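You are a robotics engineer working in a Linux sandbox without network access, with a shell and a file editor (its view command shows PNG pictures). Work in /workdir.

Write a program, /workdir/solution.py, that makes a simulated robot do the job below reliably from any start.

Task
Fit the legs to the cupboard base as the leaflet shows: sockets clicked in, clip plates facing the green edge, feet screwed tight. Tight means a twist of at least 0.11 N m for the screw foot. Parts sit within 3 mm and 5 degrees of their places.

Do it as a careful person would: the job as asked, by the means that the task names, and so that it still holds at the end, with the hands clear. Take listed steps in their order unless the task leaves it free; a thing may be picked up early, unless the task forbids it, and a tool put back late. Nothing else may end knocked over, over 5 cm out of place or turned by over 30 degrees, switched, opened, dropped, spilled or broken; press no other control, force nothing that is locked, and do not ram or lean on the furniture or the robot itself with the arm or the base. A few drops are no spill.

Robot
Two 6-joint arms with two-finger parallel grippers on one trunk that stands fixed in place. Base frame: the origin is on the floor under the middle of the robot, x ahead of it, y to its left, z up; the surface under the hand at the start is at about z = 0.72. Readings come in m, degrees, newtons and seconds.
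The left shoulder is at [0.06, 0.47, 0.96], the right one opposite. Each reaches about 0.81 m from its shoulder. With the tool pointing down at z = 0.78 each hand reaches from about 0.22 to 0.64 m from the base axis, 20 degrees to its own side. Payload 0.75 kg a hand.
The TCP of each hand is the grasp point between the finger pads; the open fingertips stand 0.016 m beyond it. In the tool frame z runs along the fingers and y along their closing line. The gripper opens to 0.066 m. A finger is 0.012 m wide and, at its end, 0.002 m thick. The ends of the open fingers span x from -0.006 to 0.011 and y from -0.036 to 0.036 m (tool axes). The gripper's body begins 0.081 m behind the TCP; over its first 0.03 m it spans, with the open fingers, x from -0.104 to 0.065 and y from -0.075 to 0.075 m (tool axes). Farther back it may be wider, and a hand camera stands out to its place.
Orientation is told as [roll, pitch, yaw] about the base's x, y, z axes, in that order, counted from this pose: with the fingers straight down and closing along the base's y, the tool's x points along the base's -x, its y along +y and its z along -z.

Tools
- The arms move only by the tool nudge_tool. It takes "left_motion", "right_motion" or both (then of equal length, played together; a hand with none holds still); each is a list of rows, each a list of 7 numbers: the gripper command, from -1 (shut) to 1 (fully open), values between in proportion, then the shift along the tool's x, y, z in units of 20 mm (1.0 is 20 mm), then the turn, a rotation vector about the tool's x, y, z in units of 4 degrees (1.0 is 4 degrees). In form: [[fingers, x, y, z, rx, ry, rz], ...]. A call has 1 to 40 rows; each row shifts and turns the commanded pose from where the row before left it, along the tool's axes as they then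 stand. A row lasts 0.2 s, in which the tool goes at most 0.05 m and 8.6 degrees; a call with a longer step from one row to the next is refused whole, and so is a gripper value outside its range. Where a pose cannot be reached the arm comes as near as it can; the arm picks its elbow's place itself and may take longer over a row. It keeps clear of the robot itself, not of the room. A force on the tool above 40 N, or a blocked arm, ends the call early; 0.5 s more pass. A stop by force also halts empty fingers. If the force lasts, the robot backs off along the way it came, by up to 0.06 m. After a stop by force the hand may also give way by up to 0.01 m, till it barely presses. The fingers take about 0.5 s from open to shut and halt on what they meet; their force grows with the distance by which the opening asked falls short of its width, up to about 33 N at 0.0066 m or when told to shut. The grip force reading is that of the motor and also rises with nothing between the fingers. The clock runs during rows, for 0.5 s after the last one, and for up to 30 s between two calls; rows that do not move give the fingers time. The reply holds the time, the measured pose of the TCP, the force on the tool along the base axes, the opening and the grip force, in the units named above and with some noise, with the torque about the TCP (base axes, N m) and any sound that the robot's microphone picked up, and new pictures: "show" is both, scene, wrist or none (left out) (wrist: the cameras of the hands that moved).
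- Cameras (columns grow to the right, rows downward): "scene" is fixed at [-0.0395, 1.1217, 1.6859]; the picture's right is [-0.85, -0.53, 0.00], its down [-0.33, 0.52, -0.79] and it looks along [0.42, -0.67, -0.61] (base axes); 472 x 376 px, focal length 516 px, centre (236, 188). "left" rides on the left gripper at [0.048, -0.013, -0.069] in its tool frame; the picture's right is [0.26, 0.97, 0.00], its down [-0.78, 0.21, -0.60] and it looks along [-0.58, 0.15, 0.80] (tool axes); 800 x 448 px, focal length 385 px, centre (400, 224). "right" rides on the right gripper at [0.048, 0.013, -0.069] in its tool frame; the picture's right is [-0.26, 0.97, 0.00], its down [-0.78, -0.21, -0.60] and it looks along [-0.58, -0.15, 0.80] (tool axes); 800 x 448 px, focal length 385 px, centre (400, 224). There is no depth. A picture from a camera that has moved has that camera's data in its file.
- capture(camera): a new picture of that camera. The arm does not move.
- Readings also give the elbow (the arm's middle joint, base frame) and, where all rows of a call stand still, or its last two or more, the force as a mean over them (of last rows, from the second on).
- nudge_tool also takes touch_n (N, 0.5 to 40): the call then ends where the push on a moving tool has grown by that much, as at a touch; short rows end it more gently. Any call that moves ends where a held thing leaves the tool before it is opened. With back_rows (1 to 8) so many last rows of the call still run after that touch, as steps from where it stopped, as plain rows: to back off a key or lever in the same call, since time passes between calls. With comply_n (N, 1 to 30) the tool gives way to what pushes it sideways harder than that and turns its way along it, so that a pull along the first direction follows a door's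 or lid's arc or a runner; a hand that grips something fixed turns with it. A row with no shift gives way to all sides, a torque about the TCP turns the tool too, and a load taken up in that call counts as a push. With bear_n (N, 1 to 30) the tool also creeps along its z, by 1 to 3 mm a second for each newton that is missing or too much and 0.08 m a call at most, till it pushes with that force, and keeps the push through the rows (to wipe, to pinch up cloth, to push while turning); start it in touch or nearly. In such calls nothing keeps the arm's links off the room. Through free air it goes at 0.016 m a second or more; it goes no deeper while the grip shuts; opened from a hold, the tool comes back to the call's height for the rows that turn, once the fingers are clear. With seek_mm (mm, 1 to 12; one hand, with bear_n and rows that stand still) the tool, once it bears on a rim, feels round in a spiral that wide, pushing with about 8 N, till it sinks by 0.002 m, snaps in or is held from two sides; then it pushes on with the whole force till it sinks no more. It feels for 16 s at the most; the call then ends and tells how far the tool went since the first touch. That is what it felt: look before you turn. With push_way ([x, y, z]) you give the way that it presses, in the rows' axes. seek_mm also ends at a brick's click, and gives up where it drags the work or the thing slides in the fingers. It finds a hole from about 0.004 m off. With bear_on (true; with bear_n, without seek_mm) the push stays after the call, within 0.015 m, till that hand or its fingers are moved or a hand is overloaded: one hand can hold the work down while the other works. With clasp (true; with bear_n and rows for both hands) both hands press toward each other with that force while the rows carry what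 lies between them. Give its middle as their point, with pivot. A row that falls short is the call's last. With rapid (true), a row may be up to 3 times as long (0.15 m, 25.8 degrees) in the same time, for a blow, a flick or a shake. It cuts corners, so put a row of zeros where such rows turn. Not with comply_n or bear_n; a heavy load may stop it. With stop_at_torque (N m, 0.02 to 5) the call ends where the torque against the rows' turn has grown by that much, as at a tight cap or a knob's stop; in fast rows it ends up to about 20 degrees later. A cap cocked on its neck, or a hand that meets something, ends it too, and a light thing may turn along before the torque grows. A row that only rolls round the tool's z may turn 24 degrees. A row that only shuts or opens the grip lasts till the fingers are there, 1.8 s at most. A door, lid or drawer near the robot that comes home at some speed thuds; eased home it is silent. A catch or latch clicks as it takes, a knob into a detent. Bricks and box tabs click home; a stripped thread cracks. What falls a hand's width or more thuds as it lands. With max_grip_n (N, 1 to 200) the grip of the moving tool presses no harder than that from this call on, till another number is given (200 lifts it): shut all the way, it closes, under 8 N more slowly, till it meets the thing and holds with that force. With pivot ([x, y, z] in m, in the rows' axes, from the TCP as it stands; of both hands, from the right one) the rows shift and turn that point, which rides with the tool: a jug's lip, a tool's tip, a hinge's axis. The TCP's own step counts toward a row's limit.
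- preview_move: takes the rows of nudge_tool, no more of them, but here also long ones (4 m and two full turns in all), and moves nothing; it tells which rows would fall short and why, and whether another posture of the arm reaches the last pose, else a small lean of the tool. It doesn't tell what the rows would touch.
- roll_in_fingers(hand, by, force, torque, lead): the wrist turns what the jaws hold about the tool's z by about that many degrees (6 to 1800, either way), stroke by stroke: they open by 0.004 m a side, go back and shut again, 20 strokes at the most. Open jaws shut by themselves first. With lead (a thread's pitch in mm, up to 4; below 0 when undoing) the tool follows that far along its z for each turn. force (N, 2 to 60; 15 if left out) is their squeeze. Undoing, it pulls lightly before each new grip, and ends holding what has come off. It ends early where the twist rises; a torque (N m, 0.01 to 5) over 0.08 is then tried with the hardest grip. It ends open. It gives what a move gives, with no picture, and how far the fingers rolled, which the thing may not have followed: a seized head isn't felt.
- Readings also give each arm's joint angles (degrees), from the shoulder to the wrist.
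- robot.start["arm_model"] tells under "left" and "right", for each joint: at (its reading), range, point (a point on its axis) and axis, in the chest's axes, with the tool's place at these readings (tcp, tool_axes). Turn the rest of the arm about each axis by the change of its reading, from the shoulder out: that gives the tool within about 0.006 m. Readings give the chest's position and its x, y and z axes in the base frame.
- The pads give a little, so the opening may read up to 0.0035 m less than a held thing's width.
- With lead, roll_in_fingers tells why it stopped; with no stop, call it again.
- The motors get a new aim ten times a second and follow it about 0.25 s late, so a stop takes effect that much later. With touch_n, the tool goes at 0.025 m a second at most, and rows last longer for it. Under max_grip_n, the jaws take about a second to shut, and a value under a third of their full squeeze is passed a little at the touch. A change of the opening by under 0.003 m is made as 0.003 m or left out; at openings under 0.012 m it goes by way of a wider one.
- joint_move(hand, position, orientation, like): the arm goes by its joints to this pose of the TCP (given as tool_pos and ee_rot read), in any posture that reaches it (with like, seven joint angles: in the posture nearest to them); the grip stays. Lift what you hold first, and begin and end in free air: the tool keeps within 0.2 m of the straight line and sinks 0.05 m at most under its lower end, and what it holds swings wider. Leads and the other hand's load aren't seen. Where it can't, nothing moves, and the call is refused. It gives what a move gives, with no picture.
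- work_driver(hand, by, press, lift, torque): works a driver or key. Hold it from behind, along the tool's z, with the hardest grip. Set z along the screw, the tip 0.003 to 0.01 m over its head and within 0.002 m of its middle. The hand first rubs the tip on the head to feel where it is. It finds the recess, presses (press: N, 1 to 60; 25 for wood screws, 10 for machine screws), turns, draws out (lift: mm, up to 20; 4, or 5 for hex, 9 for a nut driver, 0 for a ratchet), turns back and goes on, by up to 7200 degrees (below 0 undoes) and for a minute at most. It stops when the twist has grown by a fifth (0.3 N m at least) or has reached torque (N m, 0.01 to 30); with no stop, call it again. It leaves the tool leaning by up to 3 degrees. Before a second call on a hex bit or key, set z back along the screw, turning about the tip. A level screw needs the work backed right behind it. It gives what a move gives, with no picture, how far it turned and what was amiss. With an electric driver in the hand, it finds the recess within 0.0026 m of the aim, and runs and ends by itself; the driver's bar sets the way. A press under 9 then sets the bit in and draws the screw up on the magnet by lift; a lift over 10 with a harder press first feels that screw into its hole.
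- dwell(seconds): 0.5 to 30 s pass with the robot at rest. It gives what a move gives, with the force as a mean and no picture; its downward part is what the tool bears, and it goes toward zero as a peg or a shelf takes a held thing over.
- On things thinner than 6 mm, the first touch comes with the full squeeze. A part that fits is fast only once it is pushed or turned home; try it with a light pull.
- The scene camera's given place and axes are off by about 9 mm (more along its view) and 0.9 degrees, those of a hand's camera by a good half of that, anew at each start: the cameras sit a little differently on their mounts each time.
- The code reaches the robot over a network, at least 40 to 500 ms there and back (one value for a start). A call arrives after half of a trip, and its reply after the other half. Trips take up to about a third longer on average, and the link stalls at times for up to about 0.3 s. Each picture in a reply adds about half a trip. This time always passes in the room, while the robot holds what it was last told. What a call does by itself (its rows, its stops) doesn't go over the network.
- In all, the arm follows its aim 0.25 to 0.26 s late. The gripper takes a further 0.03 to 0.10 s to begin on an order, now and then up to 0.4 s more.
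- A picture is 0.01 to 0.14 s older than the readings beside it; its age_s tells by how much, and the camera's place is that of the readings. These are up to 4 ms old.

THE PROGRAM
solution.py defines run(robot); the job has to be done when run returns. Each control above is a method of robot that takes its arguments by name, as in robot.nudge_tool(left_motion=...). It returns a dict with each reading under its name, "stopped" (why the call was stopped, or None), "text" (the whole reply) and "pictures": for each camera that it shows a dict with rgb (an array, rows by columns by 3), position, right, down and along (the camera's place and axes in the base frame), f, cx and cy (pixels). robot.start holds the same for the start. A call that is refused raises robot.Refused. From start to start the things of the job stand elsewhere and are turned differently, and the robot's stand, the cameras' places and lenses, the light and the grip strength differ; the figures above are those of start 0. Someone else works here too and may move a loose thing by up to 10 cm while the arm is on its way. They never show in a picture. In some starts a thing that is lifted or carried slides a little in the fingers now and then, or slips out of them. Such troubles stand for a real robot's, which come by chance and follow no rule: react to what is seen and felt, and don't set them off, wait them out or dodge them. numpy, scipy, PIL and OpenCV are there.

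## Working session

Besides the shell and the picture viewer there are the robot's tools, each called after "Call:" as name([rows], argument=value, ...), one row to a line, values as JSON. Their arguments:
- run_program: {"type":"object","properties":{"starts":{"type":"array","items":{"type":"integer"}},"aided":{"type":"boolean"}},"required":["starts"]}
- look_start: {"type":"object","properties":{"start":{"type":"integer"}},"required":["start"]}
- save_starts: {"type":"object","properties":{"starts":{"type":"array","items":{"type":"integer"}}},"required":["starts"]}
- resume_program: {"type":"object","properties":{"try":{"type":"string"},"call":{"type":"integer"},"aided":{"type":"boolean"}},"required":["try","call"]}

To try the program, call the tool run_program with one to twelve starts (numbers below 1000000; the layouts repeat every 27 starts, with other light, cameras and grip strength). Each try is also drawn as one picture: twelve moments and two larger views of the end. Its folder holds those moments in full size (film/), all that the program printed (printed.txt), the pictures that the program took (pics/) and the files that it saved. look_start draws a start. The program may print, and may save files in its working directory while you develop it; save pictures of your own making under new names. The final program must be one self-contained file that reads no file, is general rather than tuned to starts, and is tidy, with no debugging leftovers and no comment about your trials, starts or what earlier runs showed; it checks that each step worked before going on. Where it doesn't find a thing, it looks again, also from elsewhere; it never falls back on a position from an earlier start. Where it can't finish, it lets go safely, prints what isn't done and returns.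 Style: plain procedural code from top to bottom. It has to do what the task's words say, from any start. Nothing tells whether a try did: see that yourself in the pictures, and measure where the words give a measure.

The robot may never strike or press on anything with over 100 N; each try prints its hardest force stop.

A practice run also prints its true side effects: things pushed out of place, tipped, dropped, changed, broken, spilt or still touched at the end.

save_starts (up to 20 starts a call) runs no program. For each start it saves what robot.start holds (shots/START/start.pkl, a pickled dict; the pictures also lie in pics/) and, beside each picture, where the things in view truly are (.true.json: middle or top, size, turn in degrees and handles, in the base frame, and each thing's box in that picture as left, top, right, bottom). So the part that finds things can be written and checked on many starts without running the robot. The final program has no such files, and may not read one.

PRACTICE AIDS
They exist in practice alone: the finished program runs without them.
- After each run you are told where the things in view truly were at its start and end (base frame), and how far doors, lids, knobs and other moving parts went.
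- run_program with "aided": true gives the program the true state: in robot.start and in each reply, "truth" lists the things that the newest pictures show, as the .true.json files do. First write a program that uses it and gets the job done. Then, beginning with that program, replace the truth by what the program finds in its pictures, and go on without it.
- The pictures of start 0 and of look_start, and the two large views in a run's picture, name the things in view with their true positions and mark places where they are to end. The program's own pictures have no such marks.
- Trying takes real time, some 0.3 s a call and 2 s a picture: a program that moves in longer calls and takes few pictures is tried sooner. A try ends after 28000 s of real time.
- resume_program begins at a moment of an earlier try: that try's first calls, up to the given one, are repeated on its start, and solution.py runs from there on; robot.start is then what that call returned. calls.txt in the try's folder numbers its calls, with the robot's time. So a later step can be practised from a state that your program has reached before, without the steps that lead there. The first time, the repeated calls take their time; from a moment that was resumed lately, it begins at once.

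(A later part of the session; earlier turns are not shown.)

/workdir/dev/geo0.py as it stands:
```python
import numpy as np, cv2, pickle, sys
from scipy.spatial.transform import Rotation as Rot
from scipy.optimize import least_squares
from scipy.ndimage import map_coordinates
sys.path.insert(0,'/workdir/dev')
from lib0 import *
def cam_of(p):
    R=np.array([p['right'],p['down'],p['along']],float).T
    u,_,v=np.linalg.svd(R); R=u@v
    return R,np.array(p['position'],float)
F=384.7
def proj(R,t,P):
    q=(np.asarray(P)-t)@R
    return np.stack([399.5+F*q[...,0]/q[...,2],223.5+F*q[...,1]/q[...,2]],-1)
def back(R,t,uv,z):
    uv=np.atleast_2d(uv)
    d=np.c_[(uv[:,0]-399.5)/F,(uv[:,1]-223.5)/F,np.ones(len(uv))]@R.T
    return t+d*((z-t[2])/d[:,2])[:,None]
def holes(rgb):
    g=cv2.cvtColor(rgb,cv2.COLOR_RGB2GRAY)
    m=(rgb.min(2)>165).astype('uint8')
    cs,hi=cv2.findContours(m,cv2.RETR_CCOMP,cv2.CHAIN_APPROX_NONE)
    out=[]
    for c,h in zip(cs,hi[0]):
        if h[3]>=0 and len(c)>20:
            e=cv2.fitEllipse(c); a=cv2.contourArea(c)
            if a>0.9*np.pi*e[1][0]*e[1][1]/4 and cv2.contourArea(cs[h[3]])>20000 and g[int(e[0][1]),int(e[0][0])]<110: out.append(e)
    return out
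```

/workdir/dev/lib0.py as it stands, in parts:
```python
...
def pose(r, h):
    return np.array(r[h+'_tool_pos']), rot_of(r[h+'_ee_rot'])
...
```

View /workdir/pics/m1.png

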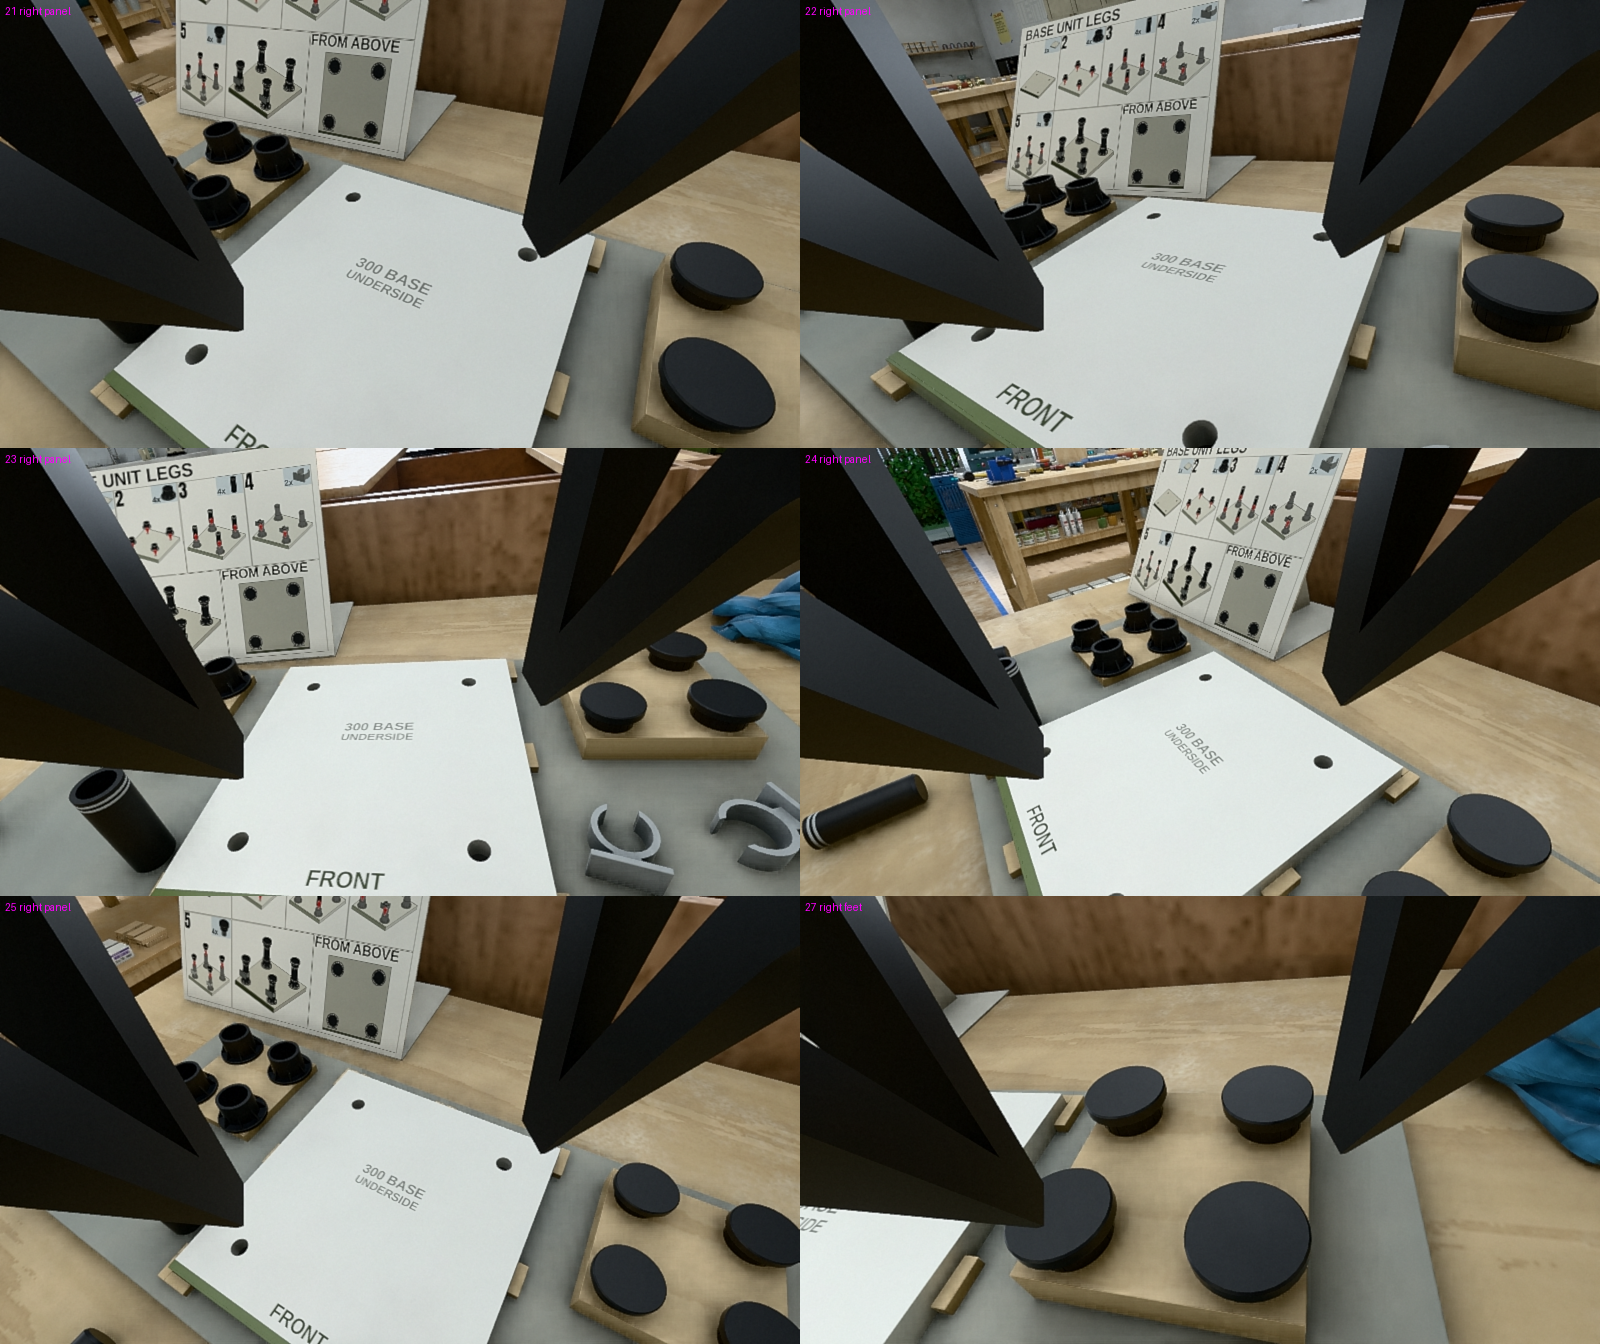

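```bash
cd /workdir; cat >> dev/geo0.py <<'EOF'
def seg(a,b,n):
    a=np.array(a,float);b=np.array(b,float)
    s=(np.arange(n)+.5)/n
    return a+s[:,None]*(b-a), np.tile((b-a)/np.linalg.norm(b-a),(n,1))
def circ(c,r,n):
    a=np.arange(n)*2*np.pi/n
    return np.array(c)+r*np.c_[np.cos(a),np.sin(a),0*a], np.c_[-np.sin(a),np.cos(a),0*a]
def panel_model(yb,hx=0.1,hy=0.09,hr=0.0075,cx=0.54,hx2=None):
    """tangent runs so that white is on the left seen from above"""
    z=0.756;c=[(cx-.14,yb-.132,z),(cx+.14,yb-.132,z),(cx+.14,yb+.132,z),(cx-.14,yb+.132,z)]
    P=[];T=[];K=[]
    for k in range(4):
        p,t=seg(c[k],c[(k+1)%4],60);P.append(p);T.append(t);K+=[k]*60
    for k,(sx,sy) in enumerate([(-1,-1),(1,-1),(1,1),(-1,1)]):
        p,t=circ((cx+sx*(hx if sx>0 or hx2 is None else hx2),yb+sy*hy,z),hr,20);P.append(p);T.append(-t);K+=[4+k]*20
    return np.vstack(P),np.vstack(T),np.array(K)
def normals(R,t,P,T):
    u=proj(R,t,P);d=proj(R,t,P+1e-4*T)-u;d/=np.linalg.norm(d,axis=1)[:,None]
    return u,np.c_[-d[:,1],d[:,0]]
def search(g,u,n,rng):
    s=np.arange(-rng-3,rng+3.01,0.5)
    pts=u[:,None]+s[None,:,None]*n[:,None]
    v=map_coordinates(g,[pts[...,1],pts[...,0]],order=1,mode='nearest')
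    d=v[:,:-2]-v[:,2:]
    d2=d.copy();d2[:,:5]=-99;d2[:,-5:]=-99
    k=d2.argmax(1);i=np.arange(len(u))
    a,b,c=d[i,k-1],d[i,k],d[i,k+1]
    off=s[k+1]+0.5*np.clip(0.5*(a-c)/np.minimum(a-2*b+c,-1e-6),-1,1)
    return off,b,v[i,k+1-5],v[i,k+1+5]
def fit_panel(p,yb,**kw):
    R,t=cam_of(p);rgb=np.asarray(p['rgb']).astype('float32')
    g=cv2.GaussianBlur(rgb.min(2),(0,0),0.7)
    P,T,K=panel_model(yb,**kw)
    R0_,t0=R,t
    for rng in (25,20,12,8,5,3,3):
        u,n=normals(R,t,P,T)
        ok=(u[:,0]>3)&(u[:,0]<796)&(u[:,1]>3)&(u[:,1]<444)&((P-t)@R[:,2]>0.02)
        off,st,vi,vo=search(g,u,n,rng)
        ok&=(st>8)&(vi>170)&((vo>45)|(K>=4)|((K==0)))&(vo<190)
        m=u+off[:,None]*n
        def res(x):
            Rn=Rot.from_rotvec(x[:3]).as_matrix()@R0_
            return np.r_[((proj(Rn,t0+x[3:],P[ok])-m[ok])*n[ok]).sum(1),x[:3]/0.1,x[3:]/0.03]
        x=least_squares(res,np.r_[Rot.from_matrix(R@R0_.T).as_rotvec(),t-t0],loss='cauchy',f_scale=max(0.5,rng/6),x_scale=[1,1,1,.2,.2,.2]).x
        R=Rot.from_rotvec(x[:3]).as_matrix()@R0_;t=t0+x[3:]
    r=res(x)[:-6]
    return R,t,x,r,ok,m,n,K
EOF
cat > dev/t1.py <<'EOF'
from geo0 import *
L=pickle.load(open('/workdir/runs/005_start1/log.pkl','rb'))
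obs=[]
for i in [2,3,4,5,6,7,21,22,23,24,25,26]:
    (h,p),=L[i]['pictures'].items()
    R,t,x,r,ok,m,n,K=fit_panel(p,0.01)
    pm,Rm=pose(L[i],h)
    print(i,h,np.degrees(x[:3]).round(2),(x[3:]*1000).round(1),ok.sum(),np.median(abs(r)).round(2),'in tool',np.degrees(Rm.T@x[:3]).round(2),(Rm.T@x[3:]*1000).round(1),np.bincount(K[ok],minlength=8))
    obs.append((R,t,ok,m,n))
def res(x):
    P,T,K=panel_model(0.01,hx=x[0],hy=x[1],hr=x[2],hx2=x[3])
    out=[]
    for j,(R,t,ok,m,n) in enumerate(obs):
        y=x[6+6*j:12+6*j]
        mm=(m[ok]-[399.5,223.5])/F; mm=mm*(1+x[4]*(mm**2).sum(1))[:,None]*F+[399.5,223.5]
        out.append(((proj(Rot.from_rotvec(y[:3]).as_matrix()@R,t+y[3:],P[ok])-mm)*n[ok]).sum(1)+x[5])
    return np.concatenate(out)
s=least_squares(res,np.r_[0.1,0.09,0.0075,0.1,0,0,np.zeros(6*len(obs))],loss='cauchy',f_scale=0.4)
print(s.x[:6],np.median(abs(s.fun)))
print((s.x[6:].reshape(-1,6)*[57.3,57.3,57.3,1e3,1e3,1e3]).round(2))
EOF
cd dev; python3 t1.py
```

```text
2 left [ 2.55  1.36 -0.65] [-6.3 -7.5  8.8] 179 0.21 in tool [-0.78  2.74  0.81] [-2.2 -9.8 -8.5] [40 46 37 28 15  4  9  0]
3 left [ 0.83  0.16 -0.01] [-7.5  3.3 -3.3] 197 0.27 in tool [-0.43  0.69  0.24] [ 8.3 -2.8 -0.8] [38 50 34 42  1 12 13  7]
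4 left [ 0.64 -0.16 -0.46] [-8.7  6.1 -6.6] 268 0.27 in tool [-0.46  0.07  0.65] [11.9  2.7  2.7] [40 60 54 45 18 18 18 15]
5 left [ 0.07  0.15 -0.39] [-13.5   0.9   3. ] 218 0.35 in tool [0.25 0.12 0.32] [  4.1 -12.4  -4.7] [49 59 42 29  5 15 10  9]
6 left [ 0.1  -1.76 -1.6 ] [-26.1   6.9 -13.1] 206 0.25 in tool [-1.24 -1.26  1.6 ] [ 24.2 -11.8  13.2] [37 55 41 41  2 10  9 11]
7 left [-0.07 -0.57 -1.5 ] [-18.6   6.1  -2.9] 223 0.24 in tool [-0.3  -0.47  1.51] [18.1 -7.5  2.7] [44 54 40 38 11 11 12 13]
21 right [-1.33  0.48  0.28] [-2.1 12.3  2.2] 181 0.22 in tool [ 0.55  1.28 -0.38] [-7.4 10.2 -0.9] [39 48 40 22  0 13  5 14]
22 right [ 0.37 -0.41 -0.21] [-2.3  2.6 -4.2] 197 0.33 in tool [ 0.12 -0.55  0.17] [1.9 3.5 3.8] [41 47 39 34  5  9 12 10]
23 right [1.26 0.49 0.43] [ 6.3 -2.6 -7.8] 231 0.21 in tool [-1.42  0.04  0.07] [-2.  -4.7  9.1] [56 60 44  0 15 20 20 16]
24 right [-0.04 -0.56 -0.86] [-8.9  8.   0.8] 213 0.34 in tool [ 0.81 -0.15  0.62] [-4.4 11.1  0.8] [37 60 49 29  0 10 17 11]
25 right [ 1.3  -2.22  0.86] [-17.9  -0.5 -13.9] 204 0.26 in tool [ 0.56 -2.49 -0.93] [14.  11.9 13.4] [44 53 47 29  0  9 11 11]
26 right [-2.22  0.48  0.65] [-2.4 21.7  4.3] 205 0.27 in tool [ 1.24  1.89 -0.69] [-13.5  17.3  -3.4] [43 50 45 28  0 18  1 20]
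[0.09652766 0.08905207 0.00860604 0.10279033 0.05639426 1.61573211] 0.2665750092002286
[[-1.920e+00 -1.630e+00  6.500e-01 -5.350e+00  6.700e+00 -1.164e+01]
 [-4.100e-01 -1.600e-01  5.700e-01  1.700e-01 -7.500e-01 -1.520e+00]
 [ 2.600e-01 -4.300e-01  5.200e-01 -1.000e-02 -2.480e+00 -1.960e+00]
 [-2.100e-01  2.600e-01  2.400e-01  2.030e+00 -1.600e-01  6.400e-01]
 [ 4.400e-01  6.800e-01  4.800e-01  4.470e+00 -3.840e+00  5.370e+00]
 [ 7.900e-01 -3.400e-01  6.300e-01 -1.330e+00 -6.160e+00  1.700e-01]
 [ 1.990e+00 -1.570e+00 -6.100e-01 -4.430e+00 -6.560e+00 -1.177e+01]
 [ 5.600e-01 -2.500e-01 -4.500e-01  1.180e+00  6.600e-01 -2.930e+00]
 [-8.000e-02 -1.210e+00 -2.600e-01 -8.370e+00  1.240e+00 -4.120e+00]
 [ 4.600e-01 -1.000e-01  7.000e-02  1.690e+00 -9.500e-01 -1.930e+00]
 [-5.100e-01  3.700e-01 -5.100e-01  3.390e+00  4.820e+00  2.850e+00]
 [ 2.660e+00 -2.010e+00 -3.700e-01 -9.870e+00 -1.506e+01 -1.327e+01]]
```

```bash
cd /workdir; cat > dev/t1.py <<'EOF'
from geo0 import *
L=pickle.load(open('/workdir/runs/005_start1/log.pkl','rb'))
ims=[]
for i in [2,3,4,5,6,7,21,22,23,24,25,26]:
    (h,p),=L[i]['pictures'].items()
    R,t,x,r,ok,m,n,K=fit_panel(p,0.01,hr=1e-4,hx=0.0,hy=0.06)
    pm,Rm=pose(L[i],h)
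    print(i,h,np.degrees(x[:3]).round(2),(x[3:]*1000).round(1),ok.sum(),np.median(abs(r)).round(2),'in tool',np.degrees(Rm.T@x[:3]).round(2),(Rm.T@x[3:]*1000).round(1),np.bincount(K[ok],minlength=8))
    print('    ',[((back(R,t,e[0],0.756)[0,:2]-[.54,.01])*1000).round(1).tolist() for e in holes(np.asarray(p['rgb']))][-4:])
    im=np.asarray(p['rgb']).copy()
    P,T,K=panel_model(0.01)
    for u in proj(R,t,P): cv2.circle(im,tuple(np.round(u*8).astype(int)),8,(255,0,0),-1,cv2.LINE_AA,3)
    for u in m[ok]: cv2.circle(im,tuple(np.round(u*8).astype(int)),8,(0,0,255),-1,cv2.LINE_AA,3)
    ims.append(im[::-1,::-1])
cv2.imwrite('../pics/m1.png',np.vstack([np.hstack(ims[i:i+2]) for i in (2,4,8)])[...,::-1])
EOF
cd dev; python3 t1.py
```

```text
2 left [ 2.39  1.34 -0.66] [-6.3 -6.8  8.1] 151 0.16 in tool [-0.68  2.62  0.8 ] [-1.5 -9.2 -8. ] [40 46 37 28  0  0  0  0]
     [[89.6, -89.8], [-103.7, -89.6]]
3 left [ 0.73  0.08 -0.02] [-7.5  3.4 -4.3] 165 0.19 in tool [-0.41  0.56  0.24] [ 8.8 -2.7  0.1] [38 50 34 43  0  0  0  0]
     [[91.8, -89.9], [-104.2, 88.4]]
4 left [ 0.63 -0.17 -0.45] [-8.7  6.1 -6.9] 199 0.11 in tool [-0.46  0.06  0.64] [12.   2.7  3. ] [40 60 54 45  0  0  0  0]
     [[93.4, -90.8], [93.2, 87.7], [-104.0, -87.8], [-103.9, 88.1]]
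5 left [ 0.1   0.15 -0.36] [-13.7   0.7   3.1] 179 0.25 in tool [0.23 0.15 0.3 ] [  4.  -12.6  -4.7] [49 59 42 29  0  0  0  0]
     [[93.4, -90.7], [93.8, 87.3], [-104.5, 87.8]]
6 left [ 0.12 -1.83 -1.58] [-26.5   6.7 -13.4] 174 0.19 in tool [-1.3  -1.29  1.58] [ 24.4 -12.2  13.6] [37 55 41 41  0  0  0  0]
     [[92.4, -91.3], [92.8, 87.7], [-104.5, 88.6]]
7 left [-0.07 -2.06 -1.49] [-27.    6.5 -11.1] 172 0.19 in tool [-1.28 -1.59  1.51] [ 24.8 -12.7  10.9] [40 54 40 38  0  0  0  0]
     [[92.4, -91.4], [92.9, 87.8], [-104.4, 88.6]]
21 right [ 1.42 -2.27  0.46] [-12.8  -0.8 -16.3] 146 0.13 in tool [ 0.48 -2.61 -0.57] [12.5  8.4 14.3] [41 47 37 21  0  0  0  0]
     [[92.3, 91.8], [-104.8, 82.8]]
22 right [ 0.7  -0.79 -0.23] [-2.8  2.3 -7.8] 161 0.14 in tool [ 0.16 -1.05  0.16] [4.1 3.5 6.7] [42 47 39 33  0  0  0  0]
     [[92.4, 90.0]]
23 right [1.28 0.59 0.44] [ 7.3 -2.8 -7.6] 160 0.09 in tool [-1.47  0.12  0.08] [-2.8 -5.1  9.1] [56 60 44  0  0  0  0  0]
     [[96.0, -88.1], [95.8, 87.9], [-96.1, 87.9], [-96.1, -88.0]]
24 right [ 0.29 -1.   -0.52] [-10.    6.1  -2.2] 174 0.28 in tool [ 0.97 -0.62  0.19] [-1.3 11.5  2.8] [37 60 49 28  0  0  0  0]
     [[775.9, 1171.3], [692.1, 979.2], [93.7, 90.8], [93.6, -87.1]]
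25 right [ 1.33 -2.57  0.88] [-19.8  -0.8 -15.9] 173 0.21 in tool [ 0.77 -2.76 -0.96] [15.6 12.9 15.3] [44 53 47 29  0  0  0  0]
     [[92.4, 91.7], [93.0, -87.2], [-104.4, 84.9]]
26 right [ 1.34 -2.88  0.78] [-21.1  -0.7 -17.3] 170 0.17 in tool [ 0.98 -3.   -0.88] [16.6 13.8 16.7] [44 53 44 29  0  0  0  0]
     [[92.3, 91.7], [92.7, -87.4], [-104.5, 84.1]]
```

View /workdir/pics/m1.png

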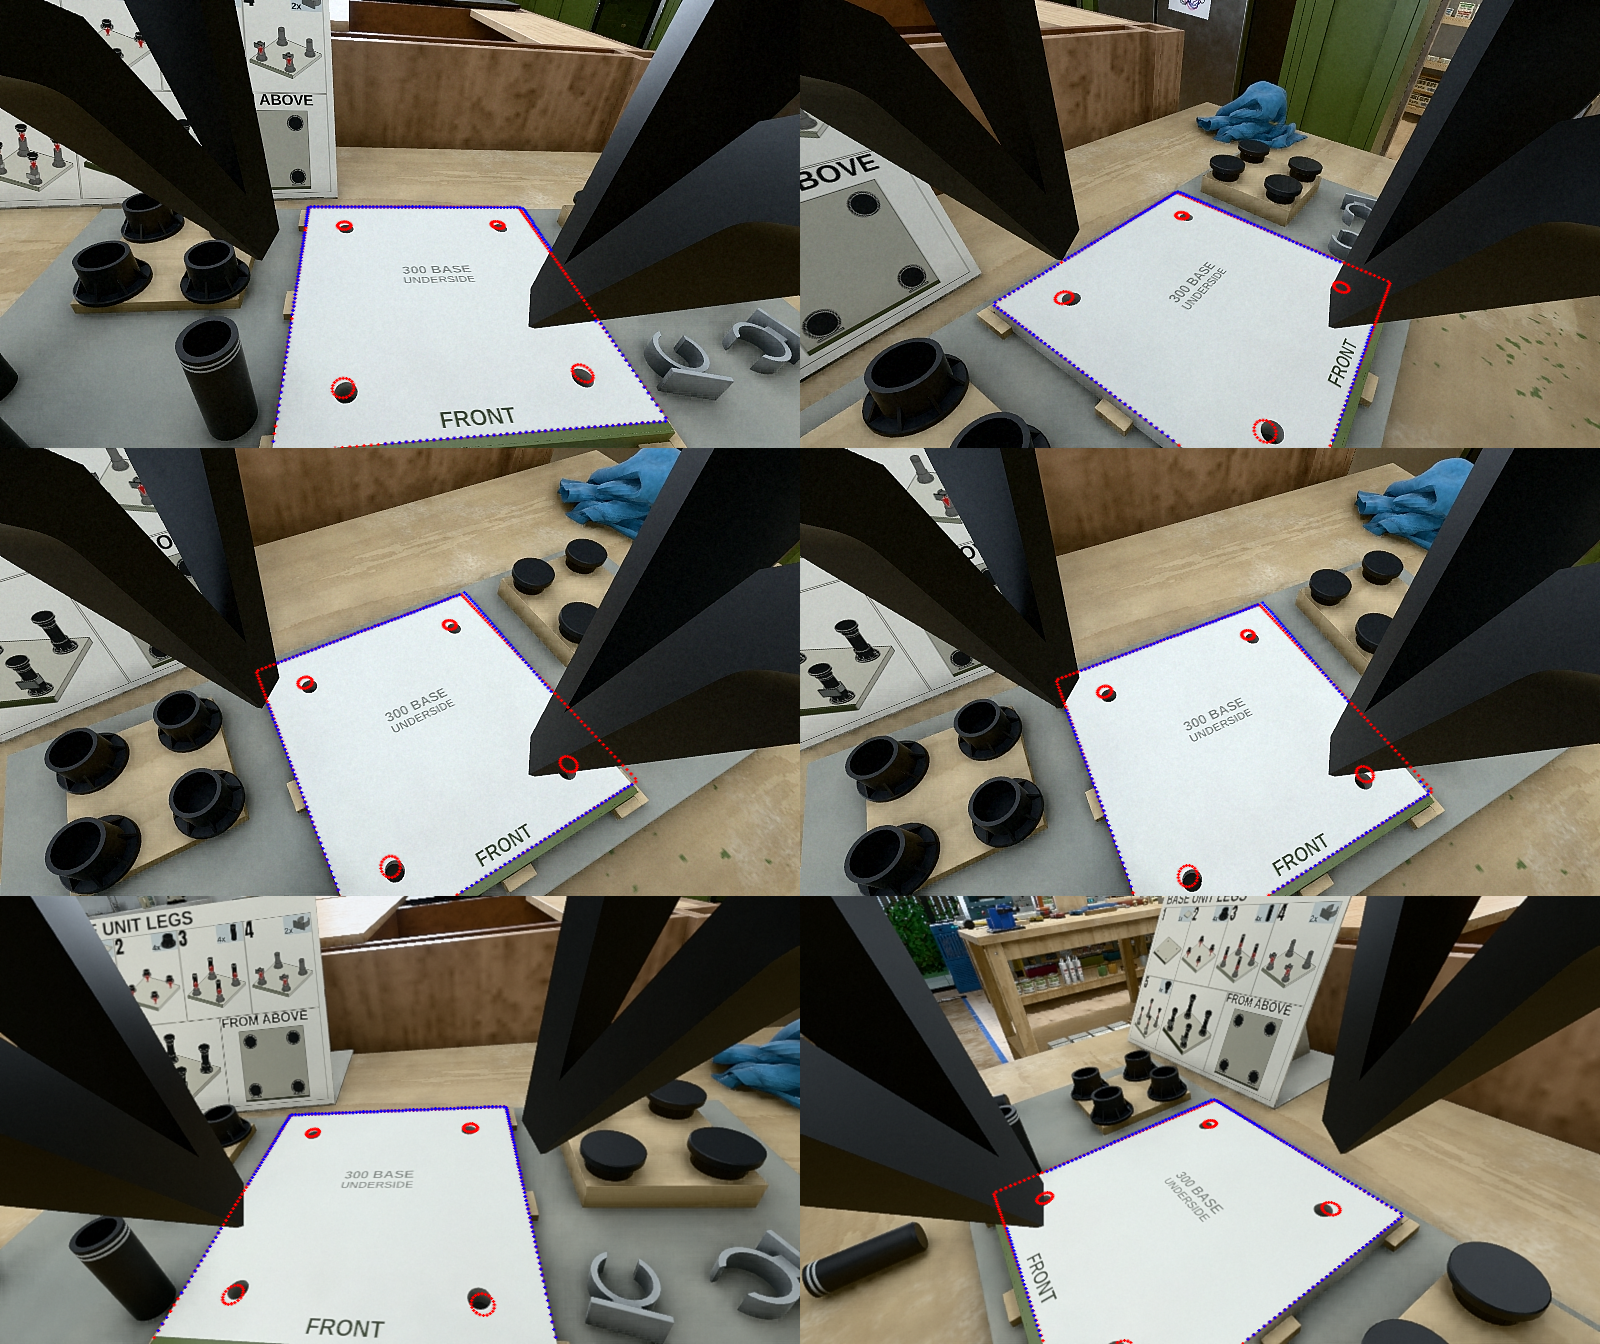

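```bash
cd /workdir; sed -i 's/def panel_model(yb,hx=0.1,hy=0.09,hr=0.0075,cx=0.54,hx2=None):/def panel_model(yb,hx=0.096,hy=0.088,hr=0.0075,cx=0.54,hx2=None,fr=0.134):/; s/c=\[(cx-.14,yb-.132,z),(cx+.14,yb-.132,z),(cx+.14,yb+.132,z),(cx-.14,yb+.132,z)\]/c=[(cx-fr,yb-.132,z),(cx+.14,yb-.132,z),(cx+.14,yb+.132,z),(cx-fr,yb+.132,z)]/' dev/geo0.py; cat > dev/t1.py <<'EOF'
from geo0 import *
np.set_printoptions(suppress=True)
L=pickle.load(open('/workdir/runs/005_start1/log.pkl','rb'))
obs=[]
for i in [2,3,4,5,6,7,21,22,23,24,25,26]:
    (h,p),=L[i]['pictures'].items()
    R,t,x,r,ok,m,n,K=fit_panel(p,0.01)
    pm,Rm=pose(L[i],h)
    print(i,h,np.degrees(x[:3]).round(2),(x[3:]*1000).round(1),ok.sum(),np.median(abs(r)).round(2),'in tool',np.degrees(Rm.T@x[:3]).round(2),(Rm.T@x[3:]*1000).round(1),np.bincount(K[ok],minlength=8),L[i][h+'_joint angles'])
    obs.append((R,t,ok,m,n))
def res(x):
    P,T,K=panel_model(0.01,hx=x[0],hy=x[1],hr=x[2],hx2=x[3],fr=x[6])
    out=[]
    for j,(R,t,ok,m,n) in enumerate(obs):
        y=x[10+6*j:16+6*j]
        mm=(m[ok]-[399.5,223.5]-x[7:9])/F*(1+x[9]); mm=mm*(1+x[4]*(mm**2).sum(1))[:,None]*F+[399.5,223.5]
        out.append(((proj(Rot.from_rotvec(y[:3]).as_matrix()@R,t+y[3:],P[ok])-mm)*n[ok]).sum(1)+x[5])
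    return np.concatenate(out)
s=least_squares(res,np.r_[0.096,0.088,0.0075,0.096,0,0,0.134,0,0,0,np.zeros(6*len(obs))],loss='cauchy',f_scale=0.4,x_scale='jac')
print(s.x[:10].round(5),np.median(abs(s.fun)))
print((s.x[10:].reshape(-1,6)*[57.3,57.3,57.3,1e3,1e3,1e3]).round(2))
EOF
cd dev; python3 t1.py
```

```text
2 left [ 0.31  1.27 -0.64] [-0.7  2.8 -0.3] 208 0.21 in tool [0.75 1.13 0.52] [ 2.4  1.6 -0.1] [41 48 36 29 20 20 14  0] [43.7, 32.3, 0.0, 65.9, -0.1, 71.8, 0.0]
3 left [ 0.5   0.98 -0.17] [ 0.8  4.4 -2. ] 227 0.16 in tool [0.36 1.06 0.  ] [3.2 3.7 0.6] [37 50 35 43  6 20 17 19] [43.8, 17.5, 0.0, 108.3, 0.0, 25.9, 0.0]
4 left [ 0.85  0.73 -0.3 ] [ 0.5  4.6 -3.7] 278 0.17 in tool [-0.41  0.98  0.47] [2.3 4.5 3.1] [40 60 53 45 20 20 20 20] [57.6, 17.5, 0.0, 88.0, -14.2, 59.2, 43.1]
5 left [-0.53  1.36 -0.93] [ 0.   2.8 -0. ] 243 0.16 in tool [ 1.69 -0.03  0.37] [ 2.5  1.  -0.9] [49 59 42 29  4 20 20 20] [29.1, 18.4, 0.0, 86.4, 15.0, 60.5, -46.6]
6 left [ 0.46  1.53 -1.44] [-1.7  4.1 -2.3] 247 0.24 in tool [0.66 1.46 1.43] [4.  2.  2.3] [42 55 41 41  8 20 20 20] [44.2, 50.6, 0.0, 15.6, 0.3, 114.0, 3.3]
7 left [ 0.19  1.12 -1.38] [-2.8  4.4 -1.1] 251 0.26 in tool [0.6  0.98 1.37] [5.  1.5 1.1] [44 54 41 38 14 20 20 20] [44.2, 51.6, 0.0, 12.5, 0.3, 115.3, 3.4]
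21 right [1.04 0.34 0.26] [ 3.3  1.4 -7.4] 206 0.25 in tool [-1.01 -0.49 -0.07] [-1.9 -1.3  7.9] [40 47 41 22  0 16 20 20] [44.8, 35.1, 0.0, 60.5, 0.1, 74.0, 0.2]
22 right [ 0.93  0.15 -0.06] [ 5.8  1.2 -5.7] 221 0.13 in tool [-0.65 -0.55  0.42] [-1.6 -3.3  7.3] [41 47 38 34 15 13 20 13] [45.0, 19.5, 0.0, 104.6, 0.5, 27.2, -0.1]
23 right [1.29 0.58 0.43] [ 7.1 -2.8 -7.6] 244 0.11 in tool [-1.47  0.11  0.09] [-2.7 -5.1  9.1] [57 60 44  3 20 20 20 20] [59.1, 20.6, 0.0, 82.6, -14.3, 61.3, 44.4]
24 right [ 0.87  0.26 -0.03] [ 3.6  4.3 -5. ] 227 0.13 in tool [-0.49 -0.73  0.22] [-3.2 -1.9  6.6] [36 60 50 29  1 20 20 11] [31.0, 20.2, 0.0, 83.4, 14.6, 60.7, -44.3]
25 right [1.   0.28 0.66] [ 1.9  1.7 -7.7] 232 0.23 in tool [-0.95 -0.48 -0.62] [-2.1 -0.2  7.8] [44 53 46 29  0 20 20 20] [44.6, 48.4, 0.0, 19.5, 0.9, 109.2, 0.9]
26 right [0.94 0.21 0.57] [ 1.9  2.1 -7.8] 231 0.24 in tool [-0.85 -0.49 -0.53] [-2.5  0.1  7.9] [43 53 46 29  0 20 20 20] [44.6, 49.2, 0.0, 17.7, 0.8, 110.2, 1.0]
[ 0.09624  0.08814  0.00785  0.096   -0.00022  0.22476  0.13203  0.03205
  1.09077 -0.00135] 0.09764345461346599
[[-0.51  0.13 -0.14  3.    2.62 -0.55]
 [-0.32 -0.07 -0.07  2.05  0.98 -0.81]
 [-0.11  0.08 -0.02  2.04  0.81  1.25]
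 [-0.47  0.04 -0.09  2.36  1.6  -1.76]
 [-0.57  0.18 -0.1   3.46  3.56 -0.33]
 [-0.53  0.24 -0.09  3.75  3.38  0.03]
 [ 0.51  0.13  0.1   2.87 -2.52 -0.52]
 [ 0.33 -0.01  0.05  1.97 -1.   -0.47]
 [ 0.04 -0.18 -0.01 -0.94 -0.3   0.71]
 [ 0.52  0.03  0.16  2.61 -1.91 -2.05]
 [ 0.62  0.25  0.14  3.87 -3.94 -0.42]
 [ 0.6   0.26  0.13  3.93 -3.83 -0.29]]
```

```bash
cd /workdir; sed -i 's/fr=0.134/fr=0.132/; s/hr=0.0075,cx/hr=0.0078,cx/' dev/geo0.py; cat > dev/t1.py <<'EOF'
from geo0 import *
import json
np.set_printoptions(suppress=True,linewidth=200)
ims=[]
for s in range(27):
    st=pickle.load(open(f'/workdir/shots/{s}/start.pkl','rb'))
    yb=[t for t in json.load(open(f'/workdir/shots/{s}/pics/000_scene.true.json'))['things'] if 'panel' in t['name']][0]['centre'][1]
    for h in ('left','right'):
        p=st['pictures'][h]
        R,t,x,r,ok,m,n,K=fit_panel(p,yb)
        pm,Rm=pose(st,h)
        if ok.sum()>110: print(s,h,ok.sum(),np.median(abs(r)).round(2),'in tool',np.degrees(Rm.T@x[:3]).round(2),(Rm.T@x[3:]*1000).round(1),np.bincount(K[ok],minlength=8))
        if s>=15: ims.append(cv2.resize(np.asarray(p['rgb'])[::-1,::-1],None,fx=.6,fy=.6,interpolation=cv2.INTER_AREA))
cv2.imwrite('../pics/m1.png',np.vstack([np.hstack(ims[i:i+4]) for i in range(0,24,4)])[...,::-1])
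EOF
cd dev; python3 t1.py
```

```text
0 right 199 0.12 in tool [-1.44  2.06 -1.04] [-0.1 -3.1  4.7] [60 49  7 43 20 20  0  0]
1 left 182 0.11 in tool [0.26 1.24 0.97] [-0.8  3.4  1. ] [10 15 49 53 20  0 15 20]
1 right 275 0.12 in tool [-1.57  0.37 -0.44] [-3.5 -4.9  8.7] [60 60 20 60 20 20 20 15]
2 left 170 0.23 in tool [ 1.45  0.8  -1.23] [-1.4  1.7  7.6] [ 0 22 57 37 14  0 20 20]
2 right 251 0.13 in tool [-0.32  1.3  -1.03] [ 7.3  0.5 -1.1] [60 48 23 60 20 20  0 20]
3 left 173 0.16 in tool [ 0.98 -2.02 -1.08] [ 8.3 -9.  -6.3] [31 12 51 30 20  0  9 20]
3 right 261 0.09 in tool [ 2.72 -0.15  1.47] [ 5.7  4.3 -3.8] [60 53 17 60 20 20 11 20]
4 right 267 0.13 in tool [-0.73 -2.4  -0.5 ] [ 9.9  4.4 -1.5] [60 58 14 60 20 20 20 15]
5 left 149 0.11 in tool [ 4.43  4.35 -3.19] [-4.5  8.3 -3.5] [ 4 28 43 17 20  8 20  9]
5 right 269 0.11 in tool [ 2.94 -2.44 -1.83] [-1.6  0.2  8.1] [60 60 21 60 20 20 20  8]
6 right 223 0.14 in tool [ 1.25 -2.21  1.27] [0.9 7.4 3.6] [60 60  2 41 20 20 20  0]
7 right 274 0.15 in tool [ 1.07 -3.42 -4.29] [ 0.8  3.4 10.9] [60 60 27 60 20 20 20  7]
8 right 259 0.16 in tool [-0.13  0.83 -2.76] [-8.  -4.9  8.6] [60 60 25 50 20 20 20  4]
9 right 164 0.1 in tool [ 9.96  5.53 -0.71] [-62.9  72.4 -20.9] [54 18  4 60 20  0  8  0]
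10 left 210 0.26 in tool [-0.23  1.67  2.05] [  8.1   0.3 -10.1] [15 32 59 49 20  0 20 15]
10 right 246 0.11 in tool [-1.08  1.86 -1.34] [ 1.5 -1.6 -4.4] [60 58  8 60 20 20 20  0]
11 right 245 0.1 in tool [-1.63  0.1   3.59] [ 7.7  6.7 -0.4] [60 39 26 60 20 20  0 20]
12 right 253 0.1 in tool [-2.57  0.64  1.47] [ 2.  -2.3  3.7] [60 52 16 60 20 20  5 20]
13 right 295 0.14 in tool [ 0.03  1.3  -0.57] [-4.6 -6.5 -3.5] [60 60 39 56 20 20 20 20]
14 right 232 0.14 in tool [ 4.2  -1.53  0.15] [-3.4  3.9  5.1] [60 47 13 60 20 20  0 12]
15 right 243 0.11 in tool [-0.31  0.21  4.38] [ 0.1  1.9 -3.1] [60 38 25 60 20 20  0 20]
16 right 266 0.11 in tool [-2.92  2.78  0.29] [-4.7 -4.5 -2.2] [60 60 20 60 20 20 20  6]
17 right 248 0.13 in tool [-0.09  0.22 -1.04] [-10.   -0.5  -0.2] [60 60  8 60 20 20 20  0]
18 right 230 0.14 in tool [-1.3   3.06 -3.93] [ -1.3 -11.3  -1.4] [60 33 17 60 20 20  0 20]
19 right 240 0.12 in tool [-2.56  0.13  1.71] [-1.2  3.7  4.5] [60 52 11 60 20 20  6 11]
20 right 252 0.13 in tool [-0.41  1.82 -2.37] [ 4.9 -5.2 -2.2] [60 50 21 60 20 20  1 20]
21 right 244 0.13 in tool [ 2.9  -2.57 -1.85] [ 1.8  4.  -1.9] [60 47 17 60 20 20  0 20]
22 left 214 0.13 in tool [-1.14 -3.46  0.9 ] [ 4.5 -5.2  4.6] [18 20 60 56 20  0 20 20]
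22 right 262 0.13 in tool [-0.39  0.77 -2.6 ] [ 0.8 -1.6 -3. ] [60 55 14 60 20 20 13 20]
23 left 214 0.21 in tool [ 1.03 -0.18 -2.71] [-2.1 -3.4  3.5] [25 19 60 55 20  0 20 15]
23 right 249 0.13 in tool [-2.91 -1.28  2.35] [ 1.  10.4 -0.8] [60 58  9 60 20 20 20  2]
24 left 223 0.17 in tool [ 0.5  -0.16  0.86] [ 13.2  -2.8 -13.9] [34 15 55 60 20  0 19 20]
24 right 275 0.11 in tool [ 0.14 -0.37 -2.46] [ 5.4 -2.3 -6.6] [60 60 15 60 20 20 20 20]
25 left 180 0.18 in tool [-0.17 -1.07  1.63] [-1.3  1.   1.4] [ 1 17 60 42 20  0 20 20]
25 right 240 0.11 in tool [0.5  3.19 1.56] [-12.   -3.8   2.3] [60 46 14 60 20 20  0 20]
26 right 259 0.13 in tool [ 0.28  2.1  -0.88] [ 3.9 -8.2  0.2] [60 60 19 60 20 20 20  0]
```

View /workdir/pics/m1.png

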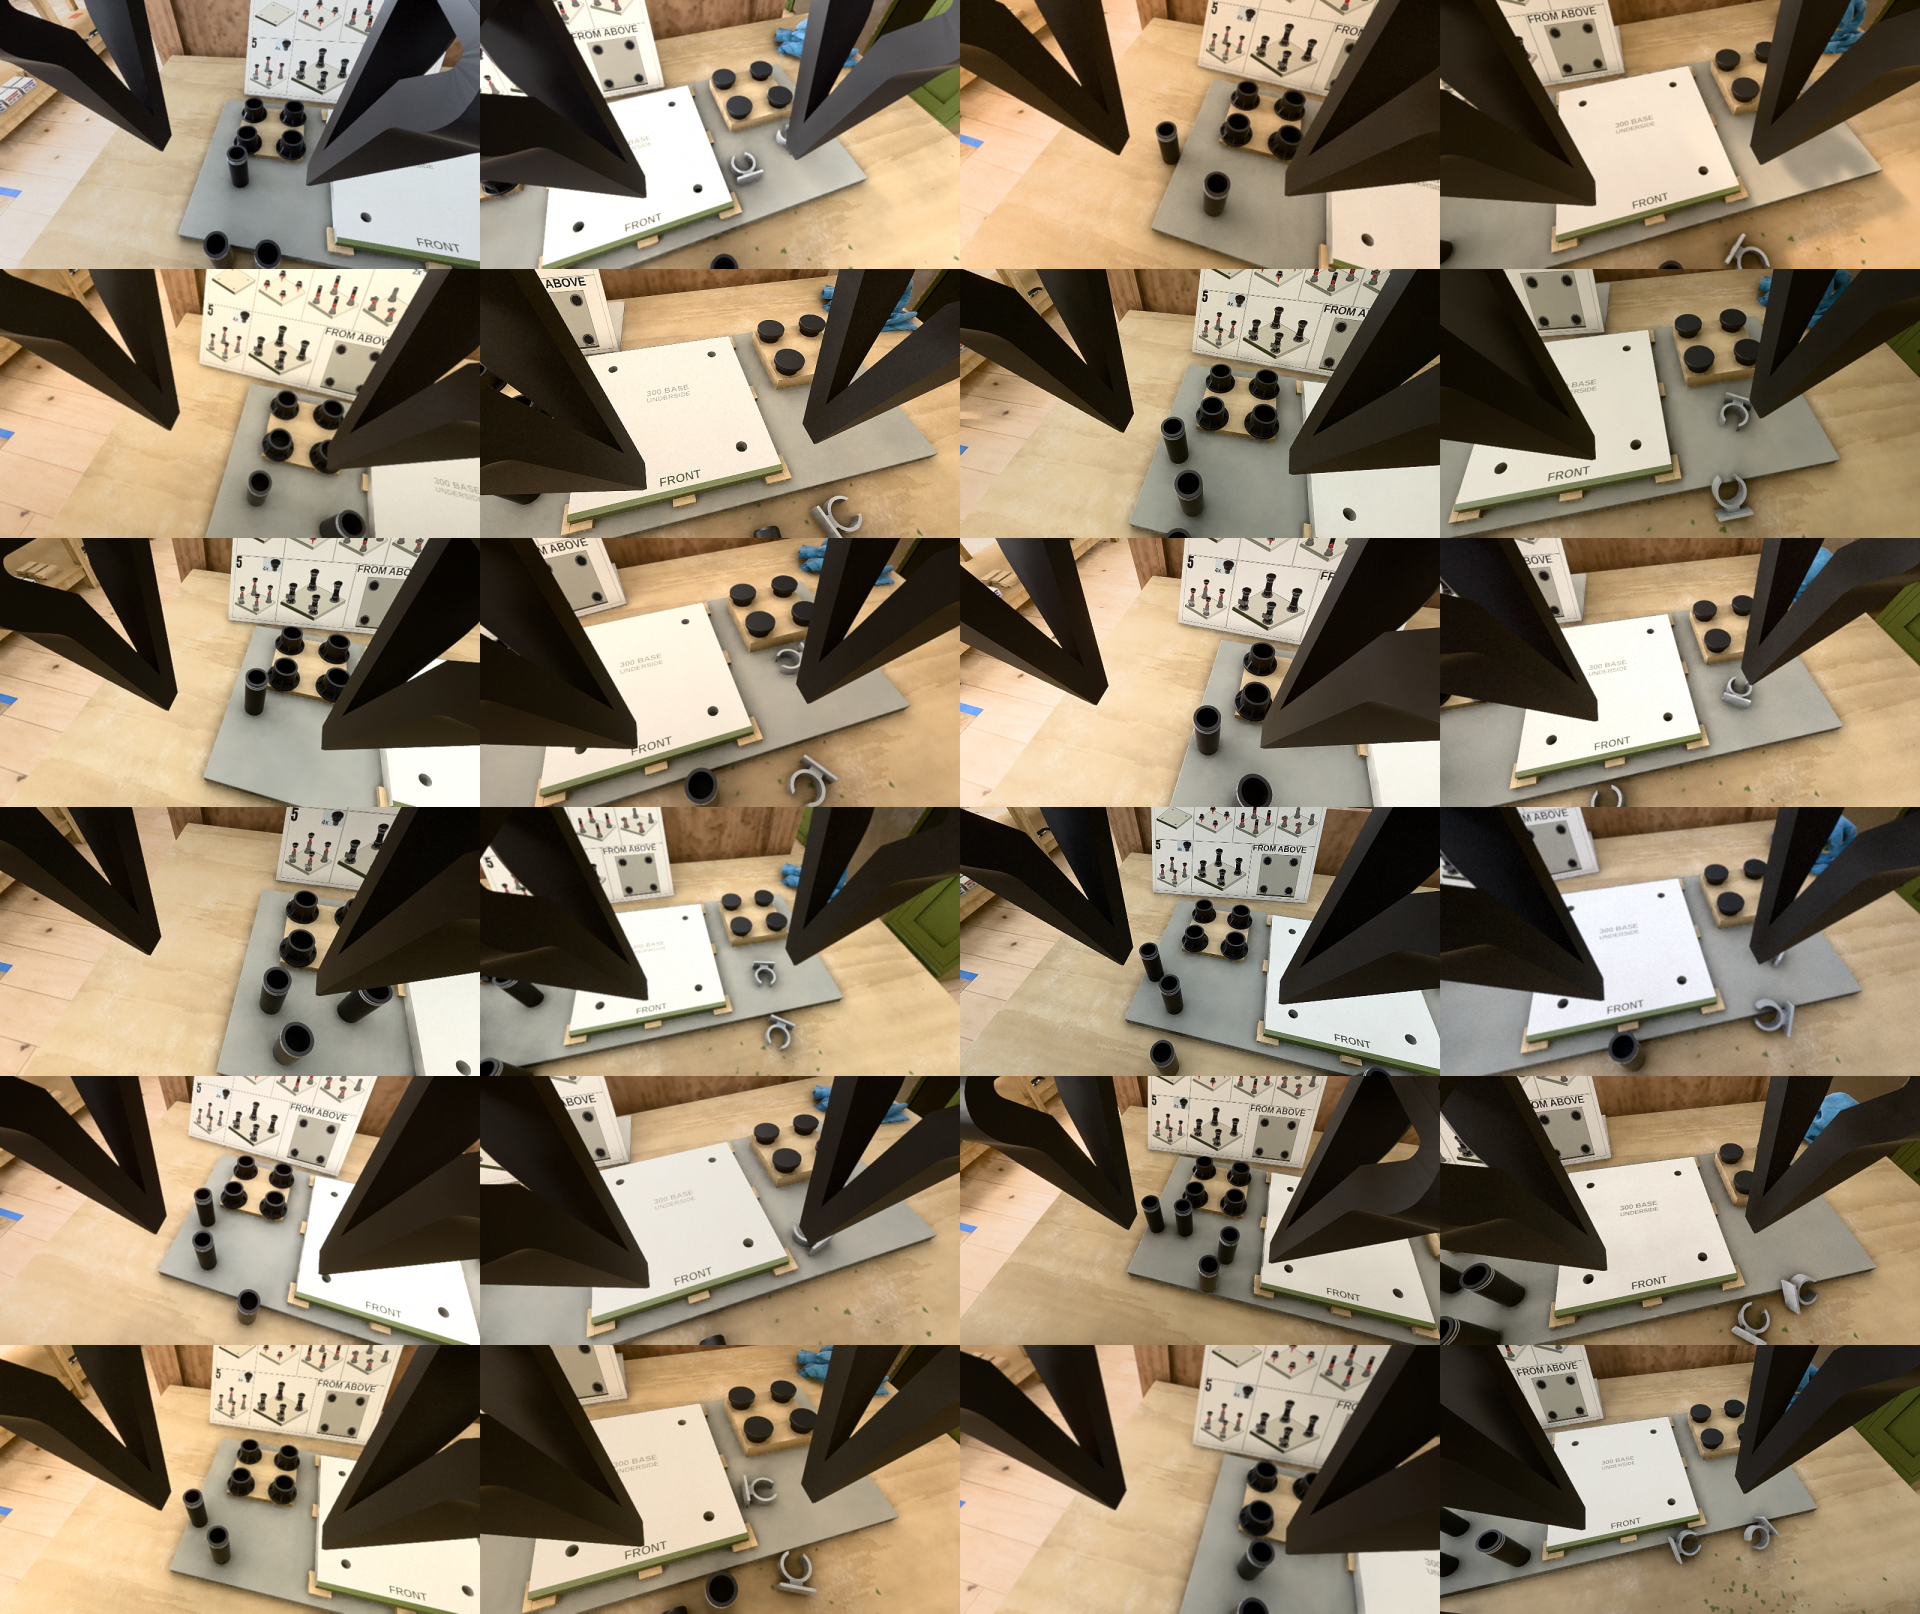

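```bash
cd /workdir; cat > dev/t2.py <<'EOF'
from geo0 import *
np.set_printoptions(suppress=True,linewidth=200,precision=5)
for s in (0,1,5):
  st=pickle.load(open(f'/workdir/shots/{s}/start.pkl','rb'))
  for h in ('left','right'):
    m=st['arm_model'][h]
    P=np.array(m['point']);A=np.array(m['axis']);q=np.array(m['at']);tcp=np.array(m['tcp']);Rt=np.array(m['tool_axes']).T
    # undo the joints from the wrist in
    P=np.vstack([P,tcp]);
    for j in (6,5,4,3,1,0):
        R=Rot.from_rotvec(-A[j]/np.linalg.norm(A[j])*np.radians(q[j])).as_matrix()
        P[j+1:]=(P[j+1:]-P[j])@R.T+P[j];A[j+1:]=A[j+1:]@R.T;Rt=R@Rt
    print(s,h);print(np.c_[P[:7]-P[1],A]);print(P[7]-P[1]);print(Rt)
EOF
cd dev; python3 t2.py | head -60
```

```text
0 left
[[ 0.       0.      -0.0481   0.       0.      -1.     ]
 [ 0.       0.       0.       0.00002  0.99995  0.     ]
 [ 0.       0.       0.       0.       0.       0.     ]
 [ 0.05954  0.00001  0.30001  0.00002  0.99995 -0.     ]
 [ 0.05959 -0.       0.50005 -0.00008  0.      -1.     ]
 [ 0.05952 -0.00001  0.60008 -0.00003  0.99995 -0.00002]
 [ 0.05953 -0.00005  0.70488  0.00006  0.00001 -1.00004]]
[0.05943 0.      0.79988]
[[ 1.00004  0.00066 -0.00086]
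 [-0.00066  1.      -0.00001]
 [ 0.00086  0.00001  1.00004]]
0 right
[[ 0.       0.      -0.048    0.       0.       1.     ]
 [ 0.       0.       0.      -0.       0.99997  0.     ]
 [ 0.       0.       0.       0.       0.       0.     ]
 [ 0.0596   0.00001  0.29997 -0.       0.99997 -0.     ]
 [ 0.05954 -0.00004  0.49999  0.00007 -0.00004  0.99999]
 [ 0.0596  -0.00001  0.59997  0.       1.00002  0.00004]
 [ 0.05961 -0.00003  0.70468  0.00001 -0.00007  1.00001]]
[ 0.05956 -0.00007  0.79969]
[[ 1.00001 -0.0007  -0.00079]
 [ 0.00073  0.99999 -0.00007]
 [ 0.00079  0.00007  1.     ]]
1 left
[[ 0.       0.      -0.048    0.       0.      -1.     ]
 [ 0.       0.       0.      -0.00001  0.99997  0.     ]
 [ 0.       0.       0.       0.       0.       0.     ]
 [ 0.05953  0.00001  0.29996 -0.00001  0.99997  0.     ]
 [ 0.05949  0.00002  0.49997 -0.00008 -0.00004 -1.00002]
 [ 0.05952  0.00003  0.59997 -0.00013  1.00004 -0.00004]
 [ 0.05954 -0.00001  0.70468 -0.00022 -0.00001 -0.99997]]
[0.05948 0.00001 0.79969]
[[ 1.00005  0.00067 -0.00058]
 [-0.00062  1.00001  0.00002]
 [ 0.00059  0.00007  0.99996]]
1 right
[[ 0.       0.      -0.0481   0.       0.       1.     ]
 [ 0.       0.       0.       0.00003  0.99999  0.     ]
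 [ 0.       0.       0.       0.       0.       0.     ]
 [ 0.05957  0.00003  0.29999  0.00003  0.99999 -0.     ]
 [ 0.05962 -0.00002  0.5      0.00008  0.00001  1.     ]
 [ 0.0596   0.00003  0.60002  0.00007  1.00001 -0.00003]
 [ 0.05967  0.00004  0.70473  0.00008  0.00005  1.00001]]
[0.0596  0.00009 0.79974]
[[ 1.00004 -0.00079 -0.00072]
 [ 0.00079  0.99997  0.00004]
 [ 0.00076 -0.00012  1.00001]]
5 left
[[ 0.       0.      -0.048    0.       0.      -1.     ]
 [ 0.       0.       0.       0.00006  1.00001  0.     ]
 [ 0.       0.       0.       0.       0.       0.     ]
 [ 0.05954  0.00002  0.30003  0.00006  1.00001  0.     ]
 [ 0.05961 -0.       0.50002 -0.00004 -0.00004 -1.00004]
 [ 0.05959 -0.       0.60008 -0.00004  1.      -0.00011]
 [ 0.0596   0.00005  0.70479 -0.00007 -0.00011 -0.99998]]
[0.05956 0.00008 0.79979]
[[ 1.00003  0.00075 -0.00073]
 [-0.00077  1.00004  0.00011]
 [ 0.00075 -0.00013  0.99998]]
```

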